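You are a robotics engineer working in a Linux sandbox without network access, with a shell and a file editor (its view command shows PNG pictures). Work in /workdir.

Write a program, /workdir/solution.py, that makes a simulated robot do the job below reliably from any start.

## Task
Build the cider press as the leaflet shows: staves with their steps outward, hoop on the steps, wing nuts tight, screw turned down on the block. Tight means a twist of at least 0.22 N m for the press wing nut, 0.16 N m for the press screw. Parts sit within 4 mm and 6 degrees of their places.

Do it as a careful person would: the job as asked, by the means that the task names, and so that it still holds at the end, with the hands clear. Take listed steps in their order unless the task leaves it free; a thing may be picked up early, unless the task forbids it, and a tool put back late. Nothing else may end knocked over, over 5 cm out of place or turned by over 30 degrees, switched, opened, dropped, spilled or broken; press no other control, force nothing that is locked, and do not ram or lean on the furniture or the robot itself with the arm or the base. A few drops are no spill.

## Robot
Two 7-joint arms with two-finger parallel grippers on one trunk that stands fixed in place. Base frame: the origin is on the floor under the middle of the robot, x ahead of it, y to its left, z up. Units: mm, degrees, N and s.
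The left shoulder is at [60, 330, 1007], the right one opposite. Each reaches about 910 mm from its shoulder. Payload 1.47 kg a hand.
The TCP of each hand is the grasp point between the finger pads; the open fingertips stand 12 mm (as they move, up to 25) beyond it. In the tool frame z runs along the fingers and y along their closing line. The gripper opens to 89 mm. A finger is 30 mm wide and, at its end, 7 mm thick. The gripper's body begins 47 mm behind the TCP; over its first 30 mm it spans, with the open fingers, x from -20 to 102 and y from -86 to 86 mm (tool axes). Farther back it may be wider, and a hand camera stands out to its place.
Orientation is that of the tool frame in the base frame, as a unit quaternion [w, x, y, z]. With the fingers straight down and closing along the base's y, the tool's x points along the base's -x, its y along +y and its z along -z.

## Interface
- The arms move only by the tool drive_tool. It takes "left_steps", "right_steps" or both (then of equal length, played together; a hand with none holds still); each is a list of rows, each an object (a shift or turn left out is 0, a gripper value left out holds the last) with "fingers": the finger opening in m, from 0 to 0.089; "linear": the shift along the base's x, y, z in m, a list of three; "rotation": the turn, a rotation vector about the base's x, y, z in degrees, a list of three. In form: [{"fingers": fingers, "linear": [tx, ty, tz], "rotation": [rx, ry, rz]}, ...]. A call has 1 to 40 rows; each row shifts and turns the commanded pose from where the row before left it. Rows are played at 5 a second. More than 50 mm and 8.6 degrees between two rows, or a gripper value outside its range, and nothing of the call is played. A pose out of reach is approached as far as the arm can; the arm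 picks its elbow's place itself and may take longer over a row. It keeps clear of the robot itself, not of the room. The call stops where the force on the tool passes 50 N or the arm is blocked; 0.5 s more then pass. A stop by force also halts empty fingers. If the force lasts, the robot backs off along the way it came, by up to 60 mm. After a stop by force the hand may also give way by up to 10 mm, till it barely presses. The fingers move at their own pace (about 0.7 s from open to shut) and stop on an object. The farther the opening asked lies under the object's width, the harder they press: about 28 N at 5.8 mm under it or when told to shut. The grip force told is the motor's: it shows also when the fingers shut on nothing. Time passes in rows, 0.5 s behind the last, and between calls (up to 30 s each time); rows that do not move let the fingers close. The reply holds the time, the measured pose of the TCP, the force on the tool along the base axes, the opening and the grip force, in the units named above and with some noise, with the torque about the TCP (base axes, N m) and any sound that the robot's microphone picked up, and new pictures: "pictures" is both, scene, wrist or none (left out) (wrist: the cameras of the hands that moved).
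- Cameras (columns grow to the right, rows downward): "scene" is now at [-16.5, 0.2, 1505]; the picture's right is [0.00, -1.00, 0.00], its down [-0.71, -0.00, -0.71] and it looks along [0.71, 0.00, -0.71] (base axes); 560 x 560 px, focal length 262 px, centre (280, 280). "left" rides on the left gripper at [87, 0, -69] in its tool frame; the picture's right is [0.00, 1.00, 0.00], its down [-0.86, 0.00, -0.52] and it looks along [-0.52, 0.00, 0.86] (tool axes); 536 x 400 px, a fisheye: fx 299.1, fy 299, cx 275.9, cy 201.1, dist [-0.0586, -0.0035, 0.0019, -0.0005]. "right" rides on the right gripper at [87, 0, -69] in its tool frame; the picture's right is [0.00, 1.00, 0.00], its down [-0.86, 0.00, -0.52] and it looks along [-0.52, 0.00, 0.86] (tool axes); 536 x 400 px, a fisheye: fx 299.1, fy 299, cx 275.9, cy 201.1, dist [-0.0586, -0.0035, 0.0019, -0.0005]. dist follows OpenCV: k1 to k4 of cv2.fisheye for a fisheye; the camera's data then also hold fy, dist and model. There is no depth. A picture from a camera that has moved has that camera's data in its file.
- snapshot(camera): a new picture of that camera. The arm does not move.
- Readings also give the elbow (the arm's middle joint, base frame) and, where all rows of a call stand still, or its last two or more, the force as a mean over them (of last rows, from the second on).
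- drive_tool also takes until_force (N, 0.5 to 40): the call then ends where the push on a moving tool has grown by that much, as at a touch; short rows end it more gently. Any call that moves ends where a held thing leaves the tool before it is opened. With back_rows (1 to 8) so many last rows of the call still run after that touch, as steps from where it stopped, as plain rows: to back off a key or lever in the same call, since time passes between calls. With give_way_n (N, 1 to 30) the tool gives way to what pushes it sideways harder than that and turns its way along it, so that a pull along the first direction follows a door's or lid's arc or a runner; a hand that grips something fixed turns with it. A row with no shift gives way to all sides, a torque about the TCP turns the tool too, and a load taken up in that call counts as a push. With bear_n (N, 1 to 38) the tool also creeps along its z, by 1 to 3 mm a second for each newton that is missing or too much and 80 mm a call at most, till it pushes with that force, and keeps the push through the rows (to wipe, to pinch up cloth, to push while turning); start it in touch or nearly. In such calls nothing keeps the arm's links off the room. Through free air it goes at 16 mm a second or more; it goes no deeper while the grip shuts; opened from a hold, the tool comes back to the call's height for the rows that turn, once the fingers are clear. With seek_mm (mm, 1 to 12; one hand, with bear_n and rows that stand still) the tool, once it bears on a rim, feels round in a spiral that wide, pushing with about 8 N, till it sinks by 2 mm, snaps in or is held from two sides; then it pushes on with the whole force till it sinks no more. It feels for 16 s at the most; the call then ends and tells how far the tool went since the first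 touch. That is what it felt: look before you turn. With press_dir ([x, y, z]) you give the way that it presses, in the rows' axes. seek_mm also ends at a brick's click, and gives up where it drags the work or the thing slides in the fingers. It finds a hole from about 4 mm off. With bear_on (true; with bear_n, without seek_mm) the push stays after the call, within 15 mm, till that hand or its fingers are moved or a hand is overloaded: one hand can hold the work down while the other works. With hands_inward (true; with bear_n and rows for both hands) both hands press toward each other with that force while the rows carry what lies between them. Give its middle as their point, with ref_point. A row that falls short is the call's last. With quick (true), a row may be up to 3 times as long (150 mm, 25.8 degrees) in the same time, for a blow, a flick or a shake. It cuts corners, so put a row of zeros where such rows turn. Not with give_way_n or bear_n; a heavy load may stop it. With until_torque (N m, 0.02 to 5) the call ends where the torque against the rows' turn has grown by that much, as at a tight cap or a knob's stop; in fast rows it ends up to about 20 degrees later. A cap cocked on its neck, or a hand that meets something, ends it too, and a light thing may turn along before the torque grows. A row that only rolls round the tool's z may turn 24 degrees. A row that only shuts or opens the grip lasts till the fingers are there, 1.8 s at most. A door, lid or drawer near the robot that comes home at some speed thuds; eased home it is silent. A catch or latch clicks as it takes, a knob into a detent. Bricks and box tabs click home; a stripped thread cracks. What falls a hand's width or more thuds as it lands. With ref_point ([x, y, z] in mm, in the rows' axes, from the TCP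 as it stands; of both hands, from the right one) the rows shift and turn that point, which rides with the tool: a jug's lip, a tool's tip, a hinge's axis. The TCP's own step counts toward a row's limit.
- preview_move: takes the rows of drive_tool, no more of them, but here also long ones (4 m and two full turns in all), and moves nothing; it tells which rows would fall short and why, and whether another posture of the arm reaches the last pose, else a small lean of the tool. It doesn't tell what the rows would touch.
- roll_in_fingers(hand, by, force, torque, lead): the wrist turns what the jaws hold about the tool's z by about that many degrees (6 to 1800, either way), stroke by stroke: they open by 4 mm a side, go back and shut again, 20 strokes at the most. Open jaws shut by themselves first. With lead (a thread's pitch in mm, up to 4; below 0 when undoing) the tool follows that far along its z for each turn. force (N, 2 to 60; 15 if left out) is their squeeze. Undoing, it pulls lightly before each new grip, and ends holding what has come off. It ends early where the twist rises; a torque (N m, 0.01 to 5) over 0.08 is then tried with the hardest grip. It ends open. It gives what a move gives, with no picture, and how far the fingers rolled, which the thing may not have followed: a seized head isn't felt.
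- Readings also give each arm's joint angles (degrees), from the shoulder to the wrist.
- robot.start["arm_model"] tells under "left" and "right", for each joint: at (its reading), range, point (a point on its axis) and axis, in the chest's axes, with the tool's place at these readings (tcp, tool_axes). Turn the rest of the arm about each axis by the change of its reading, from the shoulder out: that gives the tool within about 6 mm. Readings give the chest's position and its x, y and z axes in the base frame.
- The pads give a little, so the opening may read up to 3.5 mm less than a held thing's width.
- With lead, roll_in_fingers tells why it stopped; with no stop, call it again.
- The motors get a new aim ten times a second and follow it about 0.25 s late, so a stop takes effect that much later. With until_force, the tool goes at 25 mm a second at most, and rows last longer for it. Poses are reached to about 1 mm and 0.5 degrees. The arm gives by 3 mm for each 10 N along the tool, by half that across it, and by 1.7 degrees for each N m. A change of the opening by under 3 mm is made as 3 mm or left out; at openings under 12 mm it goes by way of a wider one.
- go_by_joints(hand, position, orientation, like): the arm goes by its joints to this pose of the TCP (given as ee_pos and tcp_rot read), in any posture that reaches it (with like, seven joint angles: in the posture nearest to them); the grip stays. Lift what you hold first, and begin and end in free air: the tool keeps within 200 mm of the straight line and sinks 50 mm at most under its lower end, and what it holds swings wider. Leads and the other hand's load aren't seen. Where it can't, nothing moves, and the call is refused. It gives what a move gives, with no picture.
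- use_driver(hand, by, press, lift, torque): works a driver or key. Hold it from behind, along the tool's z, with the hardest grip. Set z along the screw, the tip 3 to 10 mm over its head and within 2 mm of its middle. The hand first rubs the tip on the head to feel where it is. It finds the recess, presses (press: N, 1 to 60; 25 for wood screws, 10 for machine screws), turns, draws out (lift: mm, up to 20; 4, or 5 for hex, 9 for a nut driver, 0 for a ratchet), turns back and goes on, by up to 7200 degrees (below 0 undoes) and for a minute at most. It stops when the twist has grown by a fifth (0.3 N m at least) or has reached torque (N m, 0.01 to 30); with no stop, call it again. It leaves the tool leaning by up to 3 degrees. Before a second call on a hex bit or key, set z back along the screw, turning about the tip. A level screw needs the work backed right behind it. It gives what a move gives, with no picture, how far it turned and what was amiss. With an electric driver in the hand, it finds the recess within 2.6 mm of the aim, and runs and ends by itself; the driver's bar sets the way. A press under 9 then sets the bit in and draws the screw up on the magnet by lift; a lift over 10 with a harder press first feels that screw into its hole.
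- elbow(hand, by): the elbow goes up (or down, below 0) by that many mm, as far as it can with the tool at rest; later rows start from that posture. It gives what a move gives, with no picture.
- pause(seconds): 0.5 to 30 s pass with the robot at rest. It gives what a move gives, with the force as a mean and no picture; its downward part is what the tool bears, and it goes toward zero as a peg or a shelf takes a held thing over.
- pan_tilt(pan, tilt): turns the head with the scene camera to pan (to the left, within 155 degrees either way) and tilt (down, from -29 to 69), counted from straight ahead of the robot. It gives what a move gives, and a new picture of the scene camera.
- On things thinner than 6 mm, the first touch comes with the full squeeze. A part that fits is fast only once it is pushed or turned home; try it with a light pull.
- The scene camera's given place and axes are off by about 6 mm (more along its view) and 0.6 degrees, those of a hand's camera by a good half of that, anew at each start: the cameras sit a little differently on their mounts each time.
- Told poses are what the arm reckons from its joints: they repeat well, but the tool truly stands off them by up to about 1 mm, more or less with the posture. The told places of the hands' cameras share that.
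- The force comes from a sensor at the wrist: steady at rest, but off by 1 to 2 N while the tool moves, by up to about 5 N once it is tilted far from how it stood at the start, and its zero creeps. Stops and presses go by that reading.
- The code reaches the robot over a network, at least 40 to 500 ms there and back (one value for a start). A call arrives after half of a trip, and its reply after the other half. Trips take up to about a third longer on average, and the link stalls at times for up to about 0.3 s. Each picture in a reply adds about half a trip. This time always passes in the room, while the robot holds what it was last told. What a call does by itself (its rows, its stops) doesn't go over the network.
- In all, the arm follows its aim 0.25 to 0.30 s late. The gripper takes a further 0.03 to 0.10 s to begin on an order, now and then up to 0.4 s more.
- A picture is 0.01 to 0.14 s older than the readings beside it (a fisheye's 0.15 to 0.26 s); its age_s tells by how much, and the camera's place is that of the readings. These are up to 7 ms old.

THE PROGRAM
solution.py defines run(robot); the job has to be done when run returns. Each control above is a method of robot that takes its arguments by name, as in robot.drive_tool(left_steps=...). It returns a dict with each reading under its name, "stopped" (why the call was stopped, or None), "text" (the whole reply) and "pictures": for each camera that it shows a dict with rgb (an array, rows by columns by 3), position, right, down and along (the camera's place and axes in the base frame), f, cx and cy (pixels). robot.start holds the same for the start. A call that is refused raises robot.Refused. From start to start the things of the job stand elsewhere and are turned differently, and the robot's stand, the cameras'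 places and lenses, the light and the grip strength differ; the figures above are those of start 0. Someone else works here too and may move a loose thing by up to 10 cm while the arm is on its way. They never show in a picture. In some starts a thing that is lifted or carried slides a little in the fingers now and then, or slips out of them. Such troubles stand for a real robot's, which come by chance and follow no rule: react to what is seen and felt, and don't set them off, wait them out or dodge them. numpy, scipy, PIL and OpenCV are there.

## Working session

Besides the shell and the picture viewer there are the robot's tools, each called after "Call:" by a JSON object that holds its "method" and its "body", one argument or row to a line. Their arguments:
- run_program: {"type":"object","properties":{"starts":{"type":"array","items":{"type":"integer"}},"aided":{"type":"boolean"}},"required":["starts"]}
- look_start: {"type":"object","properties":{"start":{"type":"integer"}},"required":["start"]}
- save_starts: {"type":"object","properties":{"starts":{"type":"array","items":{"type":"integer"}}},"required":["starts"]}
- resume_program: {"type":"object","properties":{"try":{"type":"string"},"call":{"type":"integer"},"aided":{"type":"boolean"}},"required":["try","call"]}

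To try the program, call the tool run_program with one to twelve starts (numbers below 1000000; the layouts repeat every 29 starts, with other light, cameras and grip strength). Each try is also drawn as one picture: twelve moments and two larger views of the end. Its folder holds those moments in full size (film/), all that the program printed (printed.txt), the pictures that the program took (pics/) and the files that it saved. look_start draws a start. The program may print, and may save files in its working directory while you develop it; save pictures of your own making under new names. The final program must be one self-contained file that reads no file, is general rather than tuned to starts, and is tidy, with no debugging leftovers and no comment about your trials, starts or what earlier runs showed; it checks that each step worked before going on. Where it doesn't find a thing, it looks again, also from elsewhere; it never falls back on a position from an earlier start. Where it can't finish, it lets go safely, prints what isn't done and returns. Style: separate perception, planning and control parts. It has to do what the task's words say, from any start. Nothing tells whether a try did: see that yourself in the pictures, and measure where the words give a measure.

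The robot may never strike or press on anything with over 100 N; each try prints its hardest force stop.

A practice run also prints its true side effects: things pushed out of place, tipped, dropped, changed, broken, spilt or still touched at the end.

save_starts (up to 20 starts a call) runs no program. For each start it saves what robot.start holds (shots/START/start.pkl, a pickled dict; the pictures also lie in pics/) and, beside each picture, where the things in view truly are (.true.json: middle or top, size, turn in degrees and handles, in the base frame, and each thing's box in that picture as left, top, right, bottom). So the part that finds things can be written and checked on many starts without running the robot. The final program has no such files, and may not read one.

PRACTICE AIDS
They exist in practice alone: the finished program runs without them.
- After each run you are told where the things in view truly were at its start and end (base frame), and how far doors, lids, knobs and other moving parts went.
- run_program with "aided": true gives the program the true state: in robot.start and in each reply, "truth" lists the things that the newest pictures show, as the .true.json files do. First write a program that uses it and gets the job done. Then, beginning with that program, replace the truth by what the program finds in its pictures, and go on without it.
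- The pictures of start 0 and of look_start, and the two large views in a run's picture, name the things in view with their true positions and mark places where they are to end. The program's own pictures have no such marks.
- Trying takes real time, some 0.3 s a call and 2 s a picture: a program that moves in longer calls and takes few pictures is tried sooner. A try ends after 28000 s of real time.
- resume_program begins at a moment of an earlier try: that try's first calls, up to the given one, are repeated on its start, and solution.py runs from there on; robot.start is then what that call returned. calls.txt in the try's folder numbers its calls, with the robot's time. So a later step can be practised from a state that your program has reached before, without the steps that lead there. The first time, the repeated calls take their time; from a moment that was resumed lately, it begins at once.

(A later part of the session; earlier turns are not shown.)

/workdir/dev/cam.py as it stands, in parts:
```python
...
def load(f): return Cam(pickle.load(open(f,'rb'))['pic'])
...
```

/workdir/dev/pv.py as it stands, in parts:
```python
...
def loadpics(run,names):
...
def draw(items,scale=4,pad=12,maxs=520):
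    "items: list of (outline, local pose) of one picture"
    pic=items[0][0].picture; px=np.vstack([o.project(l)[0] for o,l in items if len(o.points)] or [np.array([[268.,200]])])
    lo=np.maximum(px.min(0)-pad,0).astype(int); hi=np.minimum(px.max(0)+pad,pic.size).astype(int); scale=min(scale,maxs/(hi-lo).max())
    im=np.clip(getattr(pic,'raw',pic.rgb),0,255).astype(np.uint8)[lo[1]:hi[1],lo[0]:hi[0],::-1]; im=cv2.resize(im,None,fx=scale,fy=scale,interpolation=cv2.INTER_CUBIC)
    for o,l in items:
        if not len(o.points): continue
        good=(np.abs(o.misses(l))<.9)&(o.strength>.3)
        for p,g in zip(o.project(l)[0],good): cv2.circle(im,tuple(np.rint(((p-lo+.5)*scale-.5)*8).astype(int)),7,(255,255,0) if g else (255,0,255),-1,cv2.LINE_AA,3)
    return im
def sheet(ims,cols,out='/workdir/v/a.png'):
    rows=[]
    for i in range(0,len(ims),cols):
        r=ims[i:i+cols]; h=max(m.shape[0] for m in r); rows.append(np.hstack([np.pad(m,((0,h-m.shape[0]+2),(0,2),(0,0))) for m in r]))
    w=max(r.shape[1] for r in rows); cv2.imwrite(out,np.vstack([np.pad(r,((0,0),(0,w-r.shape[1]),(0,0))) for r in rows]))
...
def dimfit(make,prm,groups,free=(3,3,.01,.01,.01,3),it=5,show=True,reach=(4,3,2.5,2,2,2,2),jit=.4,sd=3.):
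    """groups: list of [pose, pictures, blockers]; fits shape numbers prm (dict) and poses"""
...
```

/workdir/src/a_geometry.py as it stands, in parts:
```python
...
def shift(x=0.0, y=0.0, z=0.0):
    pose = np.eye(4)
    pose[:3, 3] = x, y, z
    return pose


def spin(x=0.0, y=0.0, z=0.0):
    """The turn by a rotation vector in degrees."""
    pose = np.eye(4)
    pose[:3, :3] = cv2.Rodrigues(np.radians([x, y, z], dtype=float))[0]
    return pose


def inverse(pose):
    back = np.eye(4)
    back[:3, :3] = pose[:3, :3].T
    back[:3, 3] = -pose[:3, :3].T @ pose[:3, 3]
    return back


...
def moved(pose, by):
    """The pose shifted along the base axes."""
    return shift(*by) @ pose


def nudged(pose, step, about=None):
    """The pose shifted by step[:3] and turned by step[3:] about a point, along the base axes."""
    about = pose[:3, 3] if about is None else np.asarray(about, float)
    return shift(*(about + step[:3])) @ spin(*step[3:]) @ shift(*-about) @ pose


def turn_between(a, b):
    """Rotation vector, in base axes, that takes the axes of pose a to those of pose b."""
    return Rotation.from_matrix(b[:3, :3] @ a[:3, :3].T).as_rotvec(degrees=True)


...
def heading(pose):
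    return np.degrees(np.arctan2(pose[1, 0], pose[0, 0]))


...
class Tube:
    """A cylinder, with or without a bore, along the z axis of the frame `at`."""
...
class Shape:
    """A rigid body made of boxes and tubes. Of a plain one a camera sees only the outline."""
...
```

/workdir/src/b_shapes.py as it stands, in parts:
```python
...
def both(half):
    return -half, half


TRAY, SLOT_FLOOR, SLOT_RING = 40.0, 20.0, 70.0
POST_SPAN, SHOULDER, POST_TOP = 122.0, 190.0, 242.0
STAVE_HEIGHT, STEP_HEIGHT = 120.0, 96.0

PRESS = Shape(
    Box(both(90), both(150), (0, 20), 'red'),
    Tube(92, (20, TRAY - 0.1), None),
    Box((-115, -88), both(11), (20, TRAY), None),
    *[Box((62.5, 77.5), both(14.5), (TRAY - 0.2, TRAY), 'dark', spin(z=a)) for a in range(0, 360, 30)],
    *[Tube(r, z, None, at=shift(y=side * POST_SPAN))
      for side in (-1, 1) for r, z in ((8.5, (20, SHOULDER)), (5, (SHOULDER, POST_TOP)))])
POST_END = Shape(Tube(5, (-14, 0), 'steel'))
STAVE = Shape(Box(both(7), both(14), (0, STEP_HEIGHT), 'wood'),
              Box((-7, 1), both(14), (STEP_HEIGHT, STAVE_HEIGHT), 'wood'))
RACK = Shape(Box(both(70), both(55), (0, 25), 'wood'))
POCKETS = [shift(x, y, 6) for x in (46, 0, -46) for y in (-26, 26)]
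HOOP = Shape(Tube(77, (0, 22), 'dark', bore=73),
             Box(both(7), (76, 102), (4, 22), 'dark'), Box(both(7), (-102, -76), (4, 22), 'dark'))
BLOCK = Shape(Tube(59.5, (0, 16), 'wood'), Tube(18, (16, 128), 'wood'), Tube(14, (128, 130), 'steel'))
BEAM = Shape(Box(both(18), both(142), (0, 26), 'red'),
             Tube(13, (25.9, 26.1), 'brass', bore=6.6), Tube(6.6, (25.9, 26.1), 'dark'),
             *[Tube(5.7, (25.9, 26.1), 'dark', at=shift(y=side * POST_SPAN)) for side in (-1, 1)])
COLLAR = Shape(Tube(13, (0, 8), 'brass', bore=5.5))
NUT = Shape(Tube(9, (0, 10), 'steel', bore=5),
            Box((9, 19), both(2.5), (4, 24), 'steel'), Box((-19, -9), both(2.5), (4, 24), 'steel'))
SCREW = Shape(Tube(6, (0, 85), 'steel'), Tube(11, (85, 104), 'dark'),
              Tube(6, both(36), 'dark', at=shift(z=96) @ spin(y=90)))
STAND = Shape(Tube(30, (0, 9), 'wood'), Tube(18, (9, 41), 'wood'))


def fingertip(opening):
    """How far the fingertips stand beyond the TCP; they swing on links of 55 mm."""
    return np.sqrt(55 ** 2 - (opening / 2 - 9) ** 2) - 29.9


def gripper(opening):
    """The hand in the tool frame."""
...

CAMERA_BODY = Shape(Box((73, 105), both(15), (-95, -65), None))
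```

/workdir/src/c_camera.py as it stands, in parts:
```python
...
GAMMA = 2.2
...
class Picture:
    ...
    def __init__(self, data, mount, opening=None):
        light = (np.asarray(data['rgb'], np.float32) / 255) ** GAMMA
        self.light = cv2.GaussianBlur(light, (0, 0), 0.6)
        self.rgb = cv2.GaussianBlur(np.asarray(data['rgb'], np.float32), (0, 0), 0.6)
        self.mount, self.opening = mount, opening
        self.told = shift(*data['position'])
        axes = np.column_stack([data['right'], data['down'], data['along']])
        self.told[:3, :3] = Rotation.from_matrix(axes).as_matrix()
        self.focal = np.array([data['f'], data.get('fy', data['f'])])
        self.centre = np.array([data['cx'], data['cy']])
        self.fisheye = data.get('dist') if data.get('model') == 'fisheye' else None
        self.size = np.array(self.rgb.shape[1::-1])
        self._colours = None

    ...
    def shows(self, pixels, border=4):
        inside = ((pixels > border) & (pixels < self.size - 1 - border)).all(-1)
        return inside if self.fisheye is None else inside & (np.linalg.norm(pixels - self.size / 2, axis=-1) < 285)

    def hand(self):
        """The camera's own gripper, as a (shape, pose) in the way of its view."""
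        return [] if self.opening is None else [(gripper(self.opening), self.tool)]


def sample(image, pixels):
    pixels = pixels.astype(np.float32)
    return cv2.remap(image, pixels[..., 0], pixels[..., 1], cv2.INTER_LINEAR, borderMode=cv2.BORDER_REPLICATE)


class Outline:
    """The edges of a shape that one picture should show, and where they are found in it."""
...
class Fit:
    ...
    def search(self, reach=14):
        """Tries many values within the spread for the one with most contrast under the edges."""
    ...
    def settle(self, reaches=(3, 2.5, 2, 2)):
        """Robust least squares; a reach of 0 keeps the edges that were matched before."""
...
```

View /workdir/v/a.png

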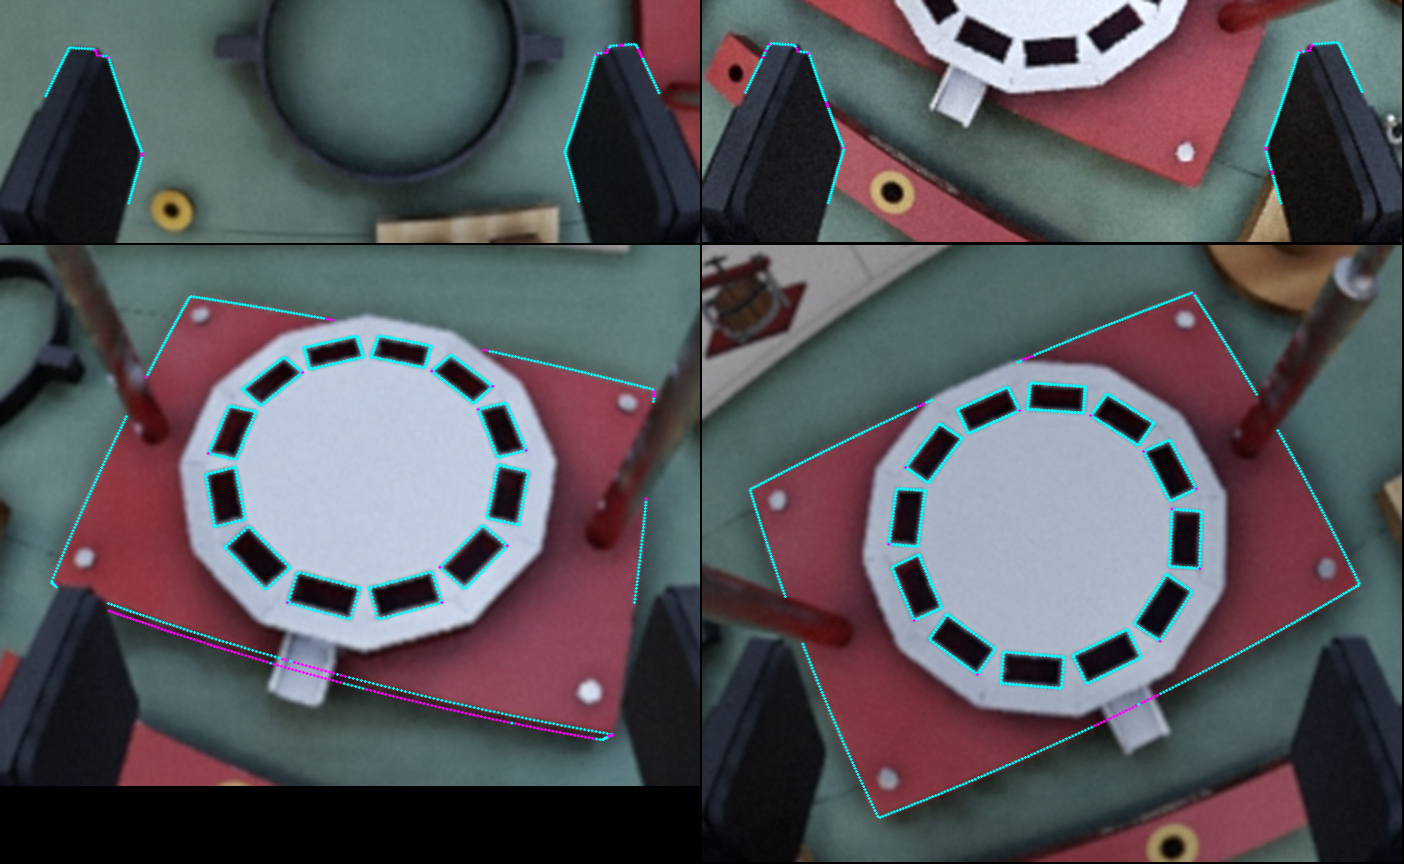

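```bash
cd /workdir && python3 - <<'EOF'
s=open('src/b_shapes.py').read()
s=s.replace("Box(both(90), both(150), (0, 20), 'red'),","Box(both(99), both(144), (0, 19), 'red'),")
s=s.replace("Box((-115, -88), both(11), (20, TRAY), None),","Box((-119, -88), both(12), (25, TRAY), None),")
s=s.replace("Box((62.5, 77.5), both(14.5),","Box((62.35, 77.65), both(14.6),")
s=s.replace('''CAMERA_BODY =''','''def fingers(opening):
    """The ends of the two fingers, as the hand's camera sees them."""
    gap, tip = opening / 2, fingertip(opening)
    pieces = [Box(both(20), both(90), (-90, tip - 38), None)]
    for side in (-1, 1):
        pieces += [Box((-15, 13), (side * gap, side * (gap + 2)), (tip - 36, tip - 1.9), 'dark'),
                   Box(both(15), (side * (gap + 2), side * (gap + 7.5)), (tip - 15, tip - 2.2), 'dark'),
                   Box(both(15), (side * (gap + 2), side * (gap + 12)), (tip - 38, tip - 15), None)]
    return Shape(*pieces, plain=True)


CAMERA_BODY =''')
open('src/b_shapes.py','w').write(s)
EOF
cat > src/d_calibrate.py <<'EOF'


def small_move(x):
    return shift(*x[:3]) @ spin(*x[3:6])


def calibrate(pictures, press):
    """Finds the hand cameras' errors of place, and with them the true pose of the press.

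    Each picture shows the press, which stands still, and the fingers, which ride with the camera.
    """
    mounts = list({id(p.mount): p.mount for p in pictures}.values())
    on_press, on_hand = [], []
    for picture in pictures:
        back = inverse(picture.pose)
        for group, shape, pose, blockers, spread, enough in (
                (on_press, PRESS, press, picture.hand(), [4, 4, 4, 0.4, 0.4, 0.4], 200),
                (on_hand, fingers(picture.opening), picture.tool, [], [3, 3, 3, 0.05, 0.05, 0.05], 60)):
            outline = Outline(picture, shape, pose, blockers)
            fit = Fit([outline], lambda x: [back @ nudged(pose, x)], spread).search(reach=28).settle()
            if fit.support > 0.6 and fit.count > enough:
                group.append(outline)
    if any(sum(o.picture.mount is mount for o in group) < 2 for mount in mounts for group in (on_press, on_hand)):
        return None

    def unpack(x):
        errors = {id(m): small_move(x[4 + 6 * k:]) for k, m in enumerate(mounts)}
        return nudged(press, np.r_[x[:3], 0, 0, x[3]]), errors, x[4 + 6 * len(mounts):].reshape(-1, 3)

    def place(x):
        pose, errors, wobble = unpack(x)
        return ([inverse(moved(o.picture.told, w) @ errors[id(o.picture.mount)]) @ pose
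                 for o, w in zip(on_press, wobble)]
                + [inverse(o.picture.mount.told @ errors[id(o.picture.mount)]) for o in on_hand])

    spread = [30, 30, 30, 10] + [5, 5, 5, 0.6, 0.6, 0.6] * len(mounts) + [0.15] * 3 * len(on_press)
    fit = Fit(on_press + on_hand, place, spread).settle((0, 0, 0, 0))
    pose, errors, _ = unpack(fit.x)
    for mount in mounts:
        mount.error = errors[id(mount)]
    return pose
EOF
cat > dev/t3.py <<'EOF'
exec(open('/workdir/dev/pv.py').read())
C={}
for s in (0,2,3,4,5,6,7,8,1):
    pics,m=loadpics(f'015_start{s}',[h+str(i) for h in 'lr' for i in range(6)]) if s!=1 else loadpics('004_start1','p0 p1 p2 p3 p4 k0 k1 k2 h0 h1 c0 b0 b1 w0 w1 n0 n1'.split()); t=time.time()
    P=calibrate(list(pics.values()),shift(745,10,740))
    print(s,P[:3,3],round(heading(P),2),[np.r_[m[h].error[:3,3],turn_between(np.eye(4),m[h].error)] for h in m],round(time.time()-t,1)); C[s]=(P,{h:m[h].error for h in m})
pickle.dump(C,open('dev/cal.pkl','wb'))
EOF
cat >> dev/pv.py <<'EOF'
def cal(s,run=None,names=None):
    P,E=pickle.load(open('/workdir/dev/cal.pkl','rb'))[s]
    pics,m=loadpics(run or (f'015_start{s}' if s!=1 else '004_start1'),names or ([h+str(i) for h in 'lr' for i in range(6)] if s!=1 else 'p0 p1 p2 p3 p4 k0 k1 k2 h0 h1 c0 b0 b1 w0 w1 n0 n1 leaf0 leaf1'.split()))
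    for h in m: m[h].error=E[h]
    return pics,P
EOF
python3 dev/t3.py
cat > dev/t4.py <<'EOF'
exec(open('/workdir/dev/pv.py').read())
pics,P=cal(1); p2,_=cal(1,'014_start1',['a0','a1','a2']); pics.update(p2); g=lambda n:[pics[k] for k in n.split()]; ims=[]
def at(x,y,a,z=740): return shift(x,y,z)@spin(z=a)
def go(name,mk,prm,groups,n=2,**k):
    print(name,end=': '); prm,items=dimfit(mk,prm,groups,it=6,**k); print('   ',[(g[0][:3,3],round(heading(g[0]),1)) for g in groups]); ims.extend(draw([e],scale=7,maxs=380) for e in items[:n])
def hoop(ro,ri,h,lw,lr,l0,l1): return Shape(Tube(ro,(0,h),'dark',bore=ri),Box(both(lw),(76,lr),(l0,l1),'dark'),Box(both(lw),(-lr,-76),(l0,l1),'dark'))
go('hoop',hoop,dict(ro=77,ri=73,h=22,lw=7,lr=102,l0=4,l1=21.9),[[at(793,288,-2),g('h0 h1 c0 k0 a2'),[]]])
def block(r,h,rs,hs,rc): return Shape(Tube(r,(0,h),'wood'),Tube(rs,(h,hs),'wood'),Tube(rc,(hs,130),'steel'))
go('block',block,dict(r=59.5,h=16,rs=18,hs=128,rc=14),[[at(803,-237,0),g('b0 b1 w0 w1 p3'),[]]])
def beam(w,l,h,rb,rh,rp,sp): return Shape(Box(both(w),both(l),(0,h),'red'),Tube(rb,(h-.1,h+.1),'brass',bore=rh),Tube(rh,(h-.1,h+.1),'dark'),*[Tube(rp,(h-.1,h+.1),'dark',at=shift(y=s*sp)) for s in(-1,1)])
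go('beam',beam,dict(w=18,l=142,h=26,rb=13,rh=6.6,rp=5.7,sp=122),[[at(558,33,-11),g('p1 p0 k0 p3 p4 p2'),[]]],n=1)
def collar(r,b,h): return Shape(Tube(r,(0,h),'brass',bore=b))
go('collar',collar,dict(r=13,b=5.5,h=8),[[at(582,400,0),g('c0 k0 k2 a0 k1'),[]],[at(555.9,-346.6,0),g('n0 w0 n1'),[]]],n=1)
def nut(r,b,h,w0,w1,t,z0,z1): return Shape(Tube(r,(0,h),'steel',bore=b),Box((w0,w1),both(t),(z0,z1),'steel'),Box((-w1,-w0),both(t),(z0,z1),'steel'))
go('nut',nut,dict(r=9,b=5,h=10,w0=9,w1=19,t=2.5,z0=4,z1=24),[[at(626,-384.1,-73),g('n0 n1 w1 w0'),[]],[at(666.9,408.8,-100),g('c0 k0 a0 k2'),[]]],n=4)
def screw(r,rh,h0,h1,rb,lb,zb): return Shape(Tube(r,(32,h0),'steel'),Tube(rh,(h0,h1),'dark'),Tube(rb,both(lb),'dark',at=shift(z=zb)@spin(y=90)))
go('screw',screw,dict(r=6,rh=11,h0=85,h1=104,rb=6,lb=36,zb=96),[[at(704.2,-396.3,-71,749),g('w0 w1 n1 b0 b1 n0'),[]]])
def stand(r,h,r2,h2): return Shape(Tube(r,(0,h),'wood'),Tube(r2,(h,h2),'wood'))
go('stand',stand,dict(r=30,h=9,r2=18,h2=41),[[at(704.2,-396.3,0),g('w1 n0 n1 w0 b1'),[(SCREW,at(704.2,-396.3,-71,749))]]],n=1)
RK=at(596,274.7,178); st=[(STAVE,RK@k) for k in POCKETS]
def rack(a,b,h): return Shape(Box(both(a),both(b),(0,h),'wood'))
go('rack',rack,dict(a=70,b=55,h=25),[[RK,g('a0 k0 k1 k2 c0'),st]],reach=(8,6,4,3,2,2))
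def staves(px,py,t,hs,ht,w,d): return Shape(*[b for x in(-1,0,1) for y in(-1,1) for b in (Box(both(d),both(w),(22,hs),'wood',shift(x*px,y*py)),Box((-d,t),both(w),(hs,ht),'wood',shift(x*px,y*py)))])
go('staves',staves,dict(px=46,py=26,t=1,hs=102,ht=126,w=14,d=7),[[RK,g('a0 k0 k1 k2 c0'),[]]],n=3)
sheet(ims,5)
EOF
python3 dev/t4.py
```

```text
0 [744.18   9.78 739.93] -0.08 [array([ 2.42,  1.86, -1.56, -0.09, -0.16,  0.42]), array([ 0.03, -1.23,  2.9 ,  0.35, -0.08,  0.14])] 1.4
2 [744.83   9.4  739.17] -0.06 [array([-1.7 ,  1.36, -2.01,  0.15,  0.25,  0.13]), array([ 0.16,  1.63, -5.76,  0.05, -0.1 , -0.11])] 1.3
3 [744.8    9.97 740.06] -0.0 [array([ 3.06,  0.44, -5.72,  0.24,  0.08,  0.18]), array([ 1.66,  2.26, -2.41, -0.02,  0.2 ,  0.25])] 1.3
4 [743.51   9.66 739.42] 0.07 [array([ 2.35,  3.41, -1.25, -0.49, -0.2 , -0.22]), array([-1.36,  1.92,  4.3 ,  0.11,  0.26,  0.17])] 1.3
5 [745.13   9.73 740.55] 0.05 [array([ 2.02, -0.62, -5.99,  0.03,  0.11, -0.03]), array([-1.46,  3.2 ,  5.04,  0.06, -0.18, -0.14])] 1.3
6 [743.84   9.01 738.93] -0.05 [array([ 1.19,  3.52, -2.18, -0.09, -0.28,  0.14]), array([ 0.85, -2.11,  2.75, -0.14, -0.22, -0.38])] 1.3
7 [744.76   9.66 740.02] -0.08 [array([-3.49, -0.18,  5.03, -0.4 ,  0.35, -0.19]), array([-3.48,  3.24, -7.03,  0.2 ,  0.  ,  0.07])] 1.3
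8 [744.33   9.91 739.88] 0.04 [array([-1.11,  0.22, -2.37,  0.05, -0.03, -0.19]), array([-1.16,  3.42,  3.2 ,  0.04, -0.09,  0.23])] 1.3
1 [744.61   9.84 740.56] -0.04 [array([ 0.26,  0.32, -0.29, -0.03, -0.22,  0.66]), array([ 0.47,  2.01, -0.77,  0.09,  0.11, -0.31])] 1.5
hoop: ro=76.96(0.05), ri=73.64(0.04), h=23.09(0.11), lw=6.51(0.08), lr=101.63(0.13), l0=0.94(0.41), l1=22.35(0.23) support 0.81
    [(array([792.29, 287.39, 740.  ]), np.float64(-2.4))]
block: r=58.82(0.05), h=15.51(0.15), rs=17.91(0.04), hs=126.15(0.15), rc=13.66(0.07) support 0.81
    [(array([ 802.4 , -236.71,  740.  ]), np.float64(0.1))]
beam: w=17.70(0.04), l=141.90(0.15), h=26.18(0.19), rb=12.81(0.07), rh=6.92(0.06), rp=5.80(0.08), sp=122.01(0.14) support 0.91
    [(array([557.63,  32.79, 740.  ]), np.float64(-11.0))]
collar: r=12.88(0.05), b=5.59(0.08), h=7.89(0.21) support 0.85
    [(array([582.4 , 400.22, 740.  ]), np.float64(0.0)), (array([ 555.23, -346.41,  740.  ]), np.float64(-0.0))]
nut: r=8.89(0.05), b=5.23(0.07), h=9.83(0.20), w0=8.67(0.10), w1=18.96(0.09), t=1.79(0.06), z0=4.04(0.42), z1=23.38(0.21) support 0.67
    [(array([ 625.52, -384.32,  740.  ]), np.float64(-73.1)), (array([667.38, 409.38, 740.  ]), np.float64(-100.8))]
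screw: r=5.84(0.05), rh=10.85(0.06), h0=87.09(0.17), h1=105.16(0.16), rb=6.36(0.04), lb=35.59(0.08), zb=95.94(0.11) support 0.81
    [(array([ 703.83, -396.25,  749.  ]), np.float64(-70.5))]
stand: r=29.77(0.05), h=5.32(0.18), r2=18.04(0.04), h2=41.72(0.17) support 0.8
    [(array([ 704.03, -395.78,  740.  ]), np.float64(0.0))]
rack: a=67.98(0.08), b=54.01(0.06), h=20.23(0.22) support 0.91
    [(array([595.74, 274.55, 740.  ]), np.float64(177.8))]
staves: px=45.93(0.03), py=25.96(0.03), t=0.97(0.04), hs=101.54(0.15), ht=125.57(0.14), w=13.86(0.03), d=6.92(0.02) support 0.72
    [(array([595.51, 274.69, 739.99]), np.float64(177.9))]
```

View /workdir/v/a.png

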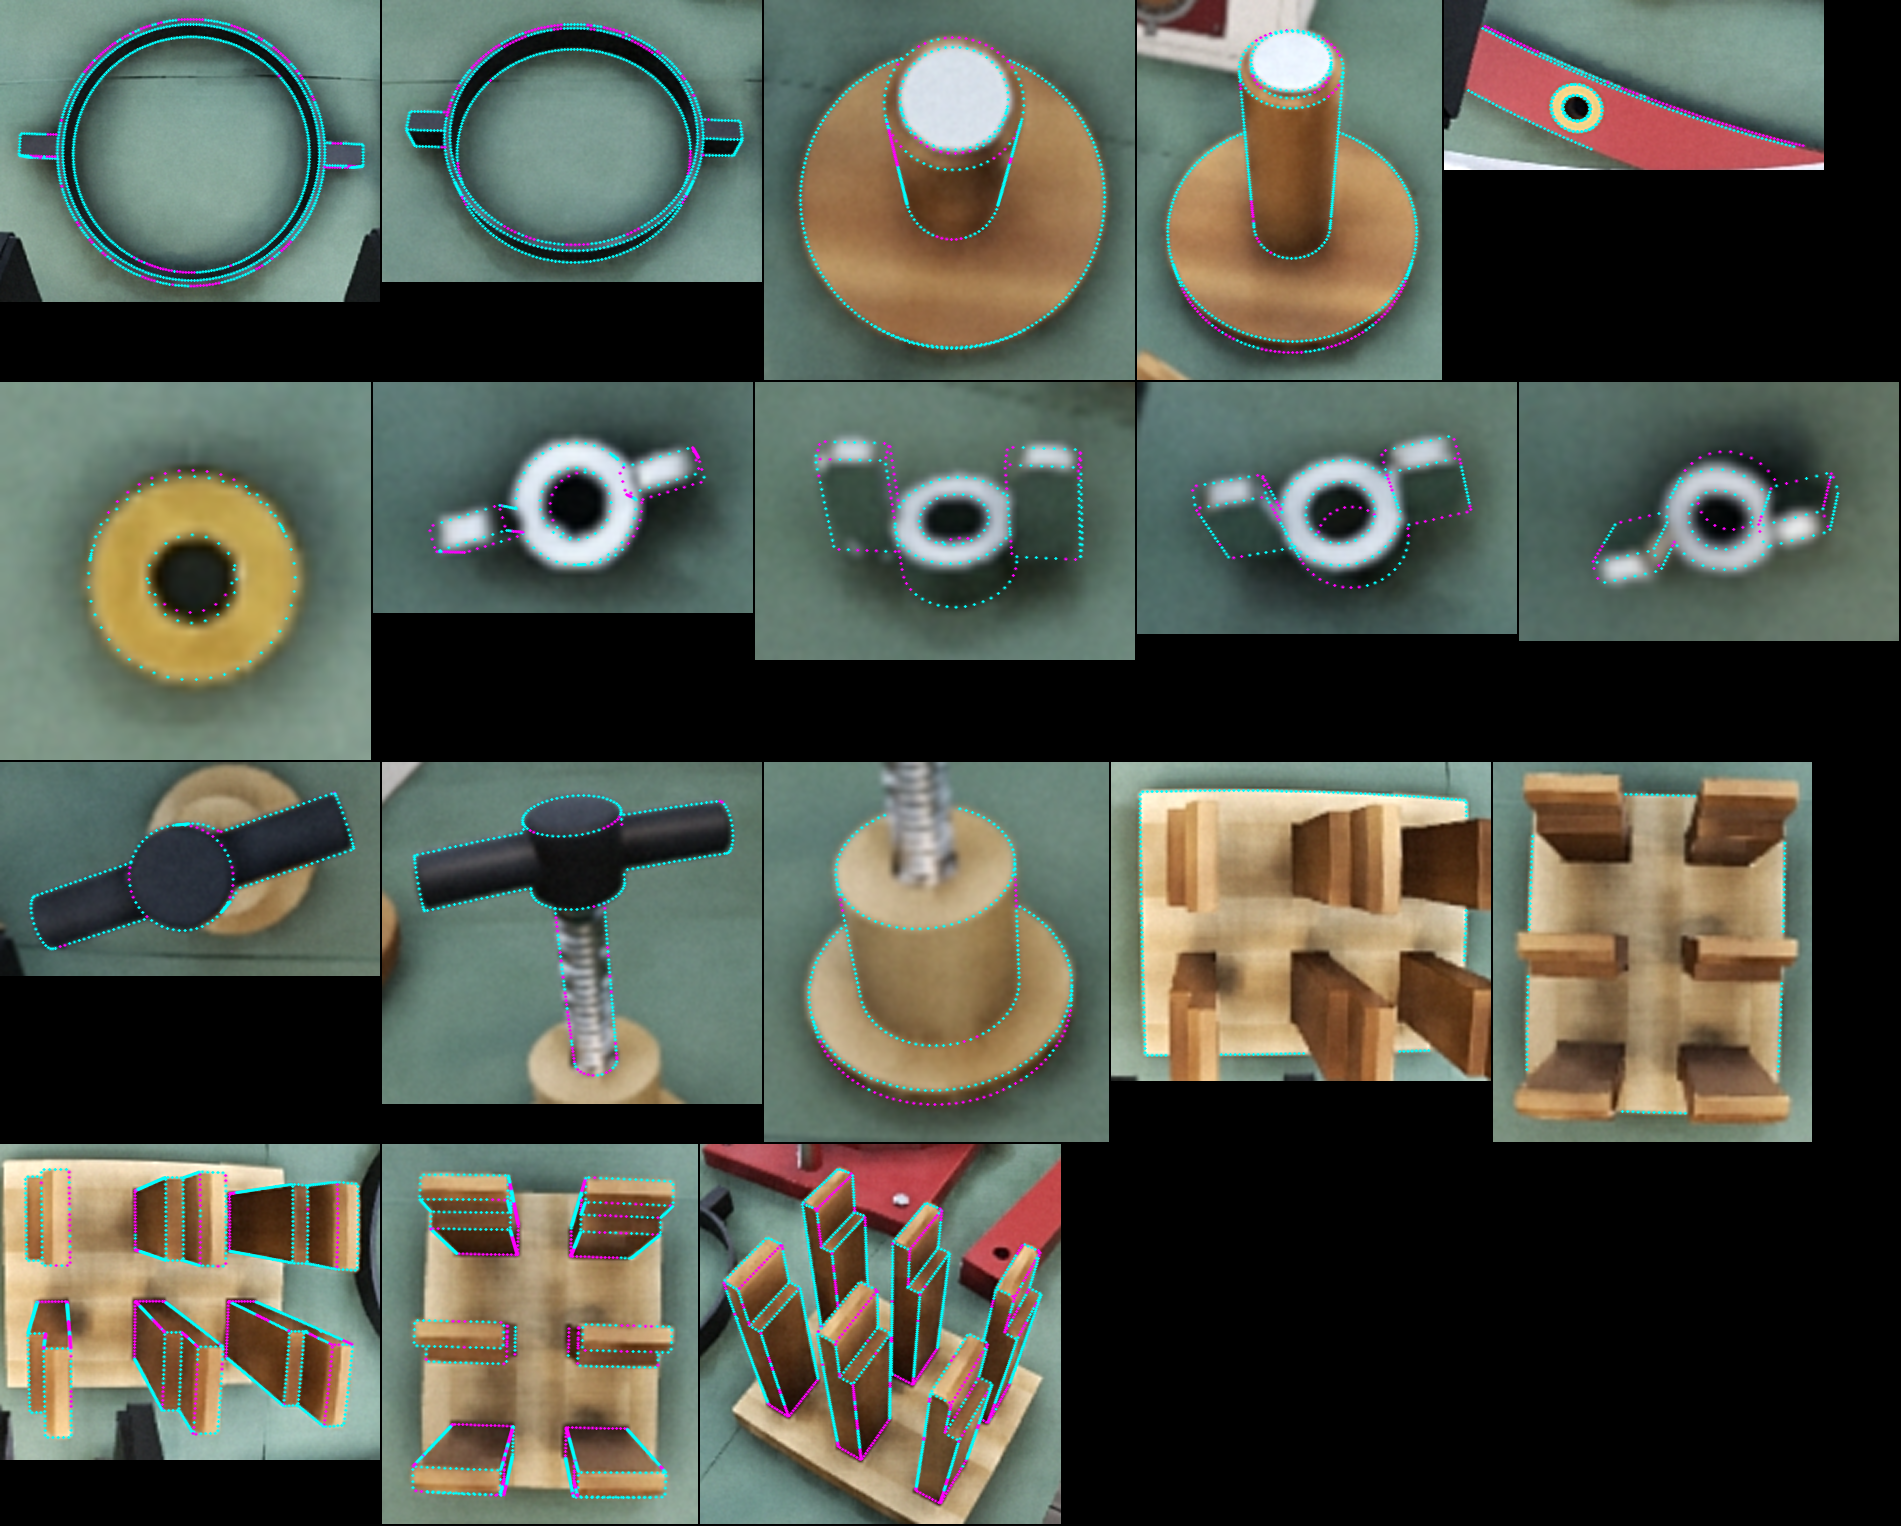

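```bash
cd /workdir
python3 - <<'EOF'
s=open('src/b_shapes.py').read()
i=s.index("PRESS = Shape("); j=s.index("def fingertip")
s=s[:i]+'''PRESS = Shape(
    Box(both(99), both(144), (0, 19), 'red'),
    Tube(92, (19, TRAY - 0.1), None),
    Box((-119, -88), both(12), (25, TRAY), None),
    *[Box((62.35, 77.65), both(14.6), (TRAY - 0.2, TRAY), 'dark', spin(z=a)) for a in range(0, 360, 30)],
    *[Tube(radius, z, stuff, at=shift(y=side * POST_SPAN)) for side in (-1, 1)
      for radius, z, stuff in ((8.5, (19, SHOULDER), None), (5, (SHOULDER, POST_TOP), 'steel'))])
STAVE = Shape(Box(both(7), both(14), (0, STEP_HEIGHT), 'wood'),
              Box((-7, 1), both(14), (STEP_HEIGHT, STAVE_HEIGHT), 'wood'))
RACK = Shape(Box(both(68), both(54), (0, 20), 'wood'))
POCKETS = [shift(x, y, 6) for x in (46, 0, -46) for y in (-26, 26)]
HOOP = Shape(Tube(77, (0, 22), 'dark', bore=73.6),
             Box(both(6.6), (76, 102), (1, 22), 'dark'), Box(both(6.6), (-102, -76), (1, 22), 'dark'))
BLOCK = Shape(Tube(59, (0, 16), 'wood'), Tube(18, (16, 126), 'wood'), Tube(13.8, (126, 130), 'steel'))
BEAM = Shape(Box(both(17.9), both(142), (0, 26), 'red'),
             Tube(12.9, (25.9, 26.1), 'brass', bore=6.9), Tube(6.9, (25.9, 26.1), 'dark'),
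             *[Tube(5.8, (25.9, 26.1), 'dark', at=shift(y=side * POST_SPAN)) for side in (-1, 1)])
COLLAR = Shape(Tube(13, (0, 8), 'brass', bore=5.6))
NUT = Shape(Tube(9, (0, 10), 'steel', bore=5.3),
            Box((8.8, 19), both(1.9), (4, 23.6), 'steel'), Box((-19, -8.8), both(1.9), (4, 23.6), 'steel'))
SCREW = Shape(Tube(5.9, (0, 87), 'steel'), Tube(10.9, (87, 105), 'dark'),
              Tube(6.4, both(35.7), 'dark', at=shift(z=96) @ spin(y=90)))
STAND = Shape(Tube(30, (0, 5.3), 'wood'), Tube(18, (5.3, 42), 'wood'))
LEAFLET = Shape(Box((0, 2), both(208), (0, 290), 'steel', spin(y=25)))


'''+s[j:]
open('src/b_shapes.py','w').write(s)
s=open('src/c_camera.py').read()
s=s.replace("""        light = (np.asarray(data['rgb'], np.float32) / 255) ** GAMMA
        self.light = cv2.GaussianBlur(light, (0, 0), 0.6)
        self.rgb = cv2.GaussianBlur(np.asarray(data['rgb'], np.float32), (0, 0), 0.6)
""","""        self.light = cv2.GaussianBlur((np.asarray(data['rgb'], np.float32) / 255) ** GAMMA, (0, 0), 0.6)
""").replace("self.rgb.shape","self.light.shape")
s=s.replace("""

def sample(image""","""
    def tints(self):
        \"\"\"Per pixel: the log ratios of red and blue to green, and the log brightness.\"\"\"
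        logs = np.log(self.light + 0.004) / GAMMA
        return np.dstack([logs[..., 0] - logs[..., 1], logs[..., 2] - logs[..., 1], logs.mean(-1)])

    def colours(self):
        \"\"\"How much each pixel looks like each stuff (0 to 1), and where the view is 'free'.\"\"\"
        if self._colours is None:
            red, blue, bright = np.moveaxis(self.tints() - np.float32([*self.mount.table, 0]), -1, 0)
            table = ramp(np.hypot(red, 0.7 * blue), 0.1, 0.05)
            around = [cv2.resize(cv2.GaussianBlur(cv2.resize(a, None, fx=0.25, fy=0.25, interpolation=cv2.INTER_AREA),
                                                  (0, 0), 10), tuple(self.size))
                      for a in ((table + 1e-3) * bright, table + 1e-3)]
            bright = bright - around[0] / around[1]
            warm = ramp(red, 0.1, 0.2) * ramp(blue - 0.15 * red, -0.07, -0.2)
            painted = ramp(red, 0.4, 0.6) * (1 - warm)
            plain = (1 - warm) * (1 - painted)
            grid = np.stack(np.meshgrid(*[np.arange(0.0, n + 7, 8) for n in self.size]), -1)
            eye = self.mount.told @ self.mount.error
            rays = self.rays(grid).reshape(-1, 3) @ eye[:3, :3].T
            free = np.isinf(gripper(self.opening).hit(eye[:3, 3], rays)[0]).reshape(grid.shape[:2]) & self.shows(grid, -9)
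            free = np.kron(cv2.erode(free.astype(np.uint8), np.ones((3, 3))), np.ones((8, 8), np.float32))
            self._colours = {
                'table': table, 'wood': warm, 'brass': warm * ramp(blue + red, 0.05, -0.1), 'red': painted,
                'dark': plain * ramp(0.8 * np.clip(red + blue, 0, 0.4) - bright, 0.6, 0.9),
                'steel': plain * ramp(bright + 0.7 * np.clip(red + blue, 0, 0.25), 0.2, 0.4),
                'free': free[4:4 + self.size[1], 4:4 + self.size[0]].copy()}
        return self._colours


def ramp(value, none, full):
    return np.clip((value - none) / (full - none), 0, 1)


def sample(image""")
open('src/c_camera.py','w').write(s)
s=open('src/d_calibrate.py').read()
s=s.replace('''def small_move(x):''','''def learn_table_colour(pictures):
    """The commonest tint in the middle of a camera's pictures is the table's."""
    for mount in {id(p.mount): p.mount for p in pictures}.values():
        tints = np.vstack([p.tints()[20:240:3, 60:-60:3, :2].reshape(-1, 2) for p in pictures if p.mount is mount])
        mount.table = np.median(tints, axis=0)
        for _ in range(5):
            mount.table = np.median(tints[np.linalg.norm(tints - mount.table, axis=1) < 0.1], axis=0)


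def small_move(x):''')
open('src/d_calibrate.py','w').write(s)
s=open('dev/pv.py').read()
s=s.replace("getattr(pic,'raw',pic.rgb)","pic.raw")
s+='''
def classes(p):
    c=p.colours(); im=sum(c[k][...,None]*np.array(v) for k,v in dict(table=(0,70,0),wood=(0,110,200),brass=(0,140,50),red=(0,0,255),dark=(255,0,0),steel=(255,255,255)).items())
    return np.clip(im*(.35+.65*c['free'][...,None]),0,255).astype(np.uint8)
'''
open('dev/pv.py','w').write(s)
EOF
cat > dev/t5.py <<'EOF'
exec(open('/workdir/dev/pv.py').read())
ims=[]
for s,ks in ((0,'l0 r0 l1'),(5,'l0 r0 r3'),(8,'l0 r0 l5'),(3,'r1 l2 l4')):
    pics,P=cal(s); learn_table_colour(list(pics.values())); t=time.time()
    ims+=[classes(pics[k]) for k in ks.split()]; print(pics['l0'].mount.table,pics['r0'].mount.table,time.time()-t)
sheet(ims,3)
EOF
python3 dev/t5.py
```

```text
[0.   0.02] [0.02 0.  ] 0.09793639183044434
[-0.19 -0.06] [ 0.01 -0.  ] 0.08149027824401855
[-0.05 -0.15] [ 0.07 -0.04] 0.08009886741638184
[-0.22 -0.05] [-0.02  0.03] 0.08060121536254883
```

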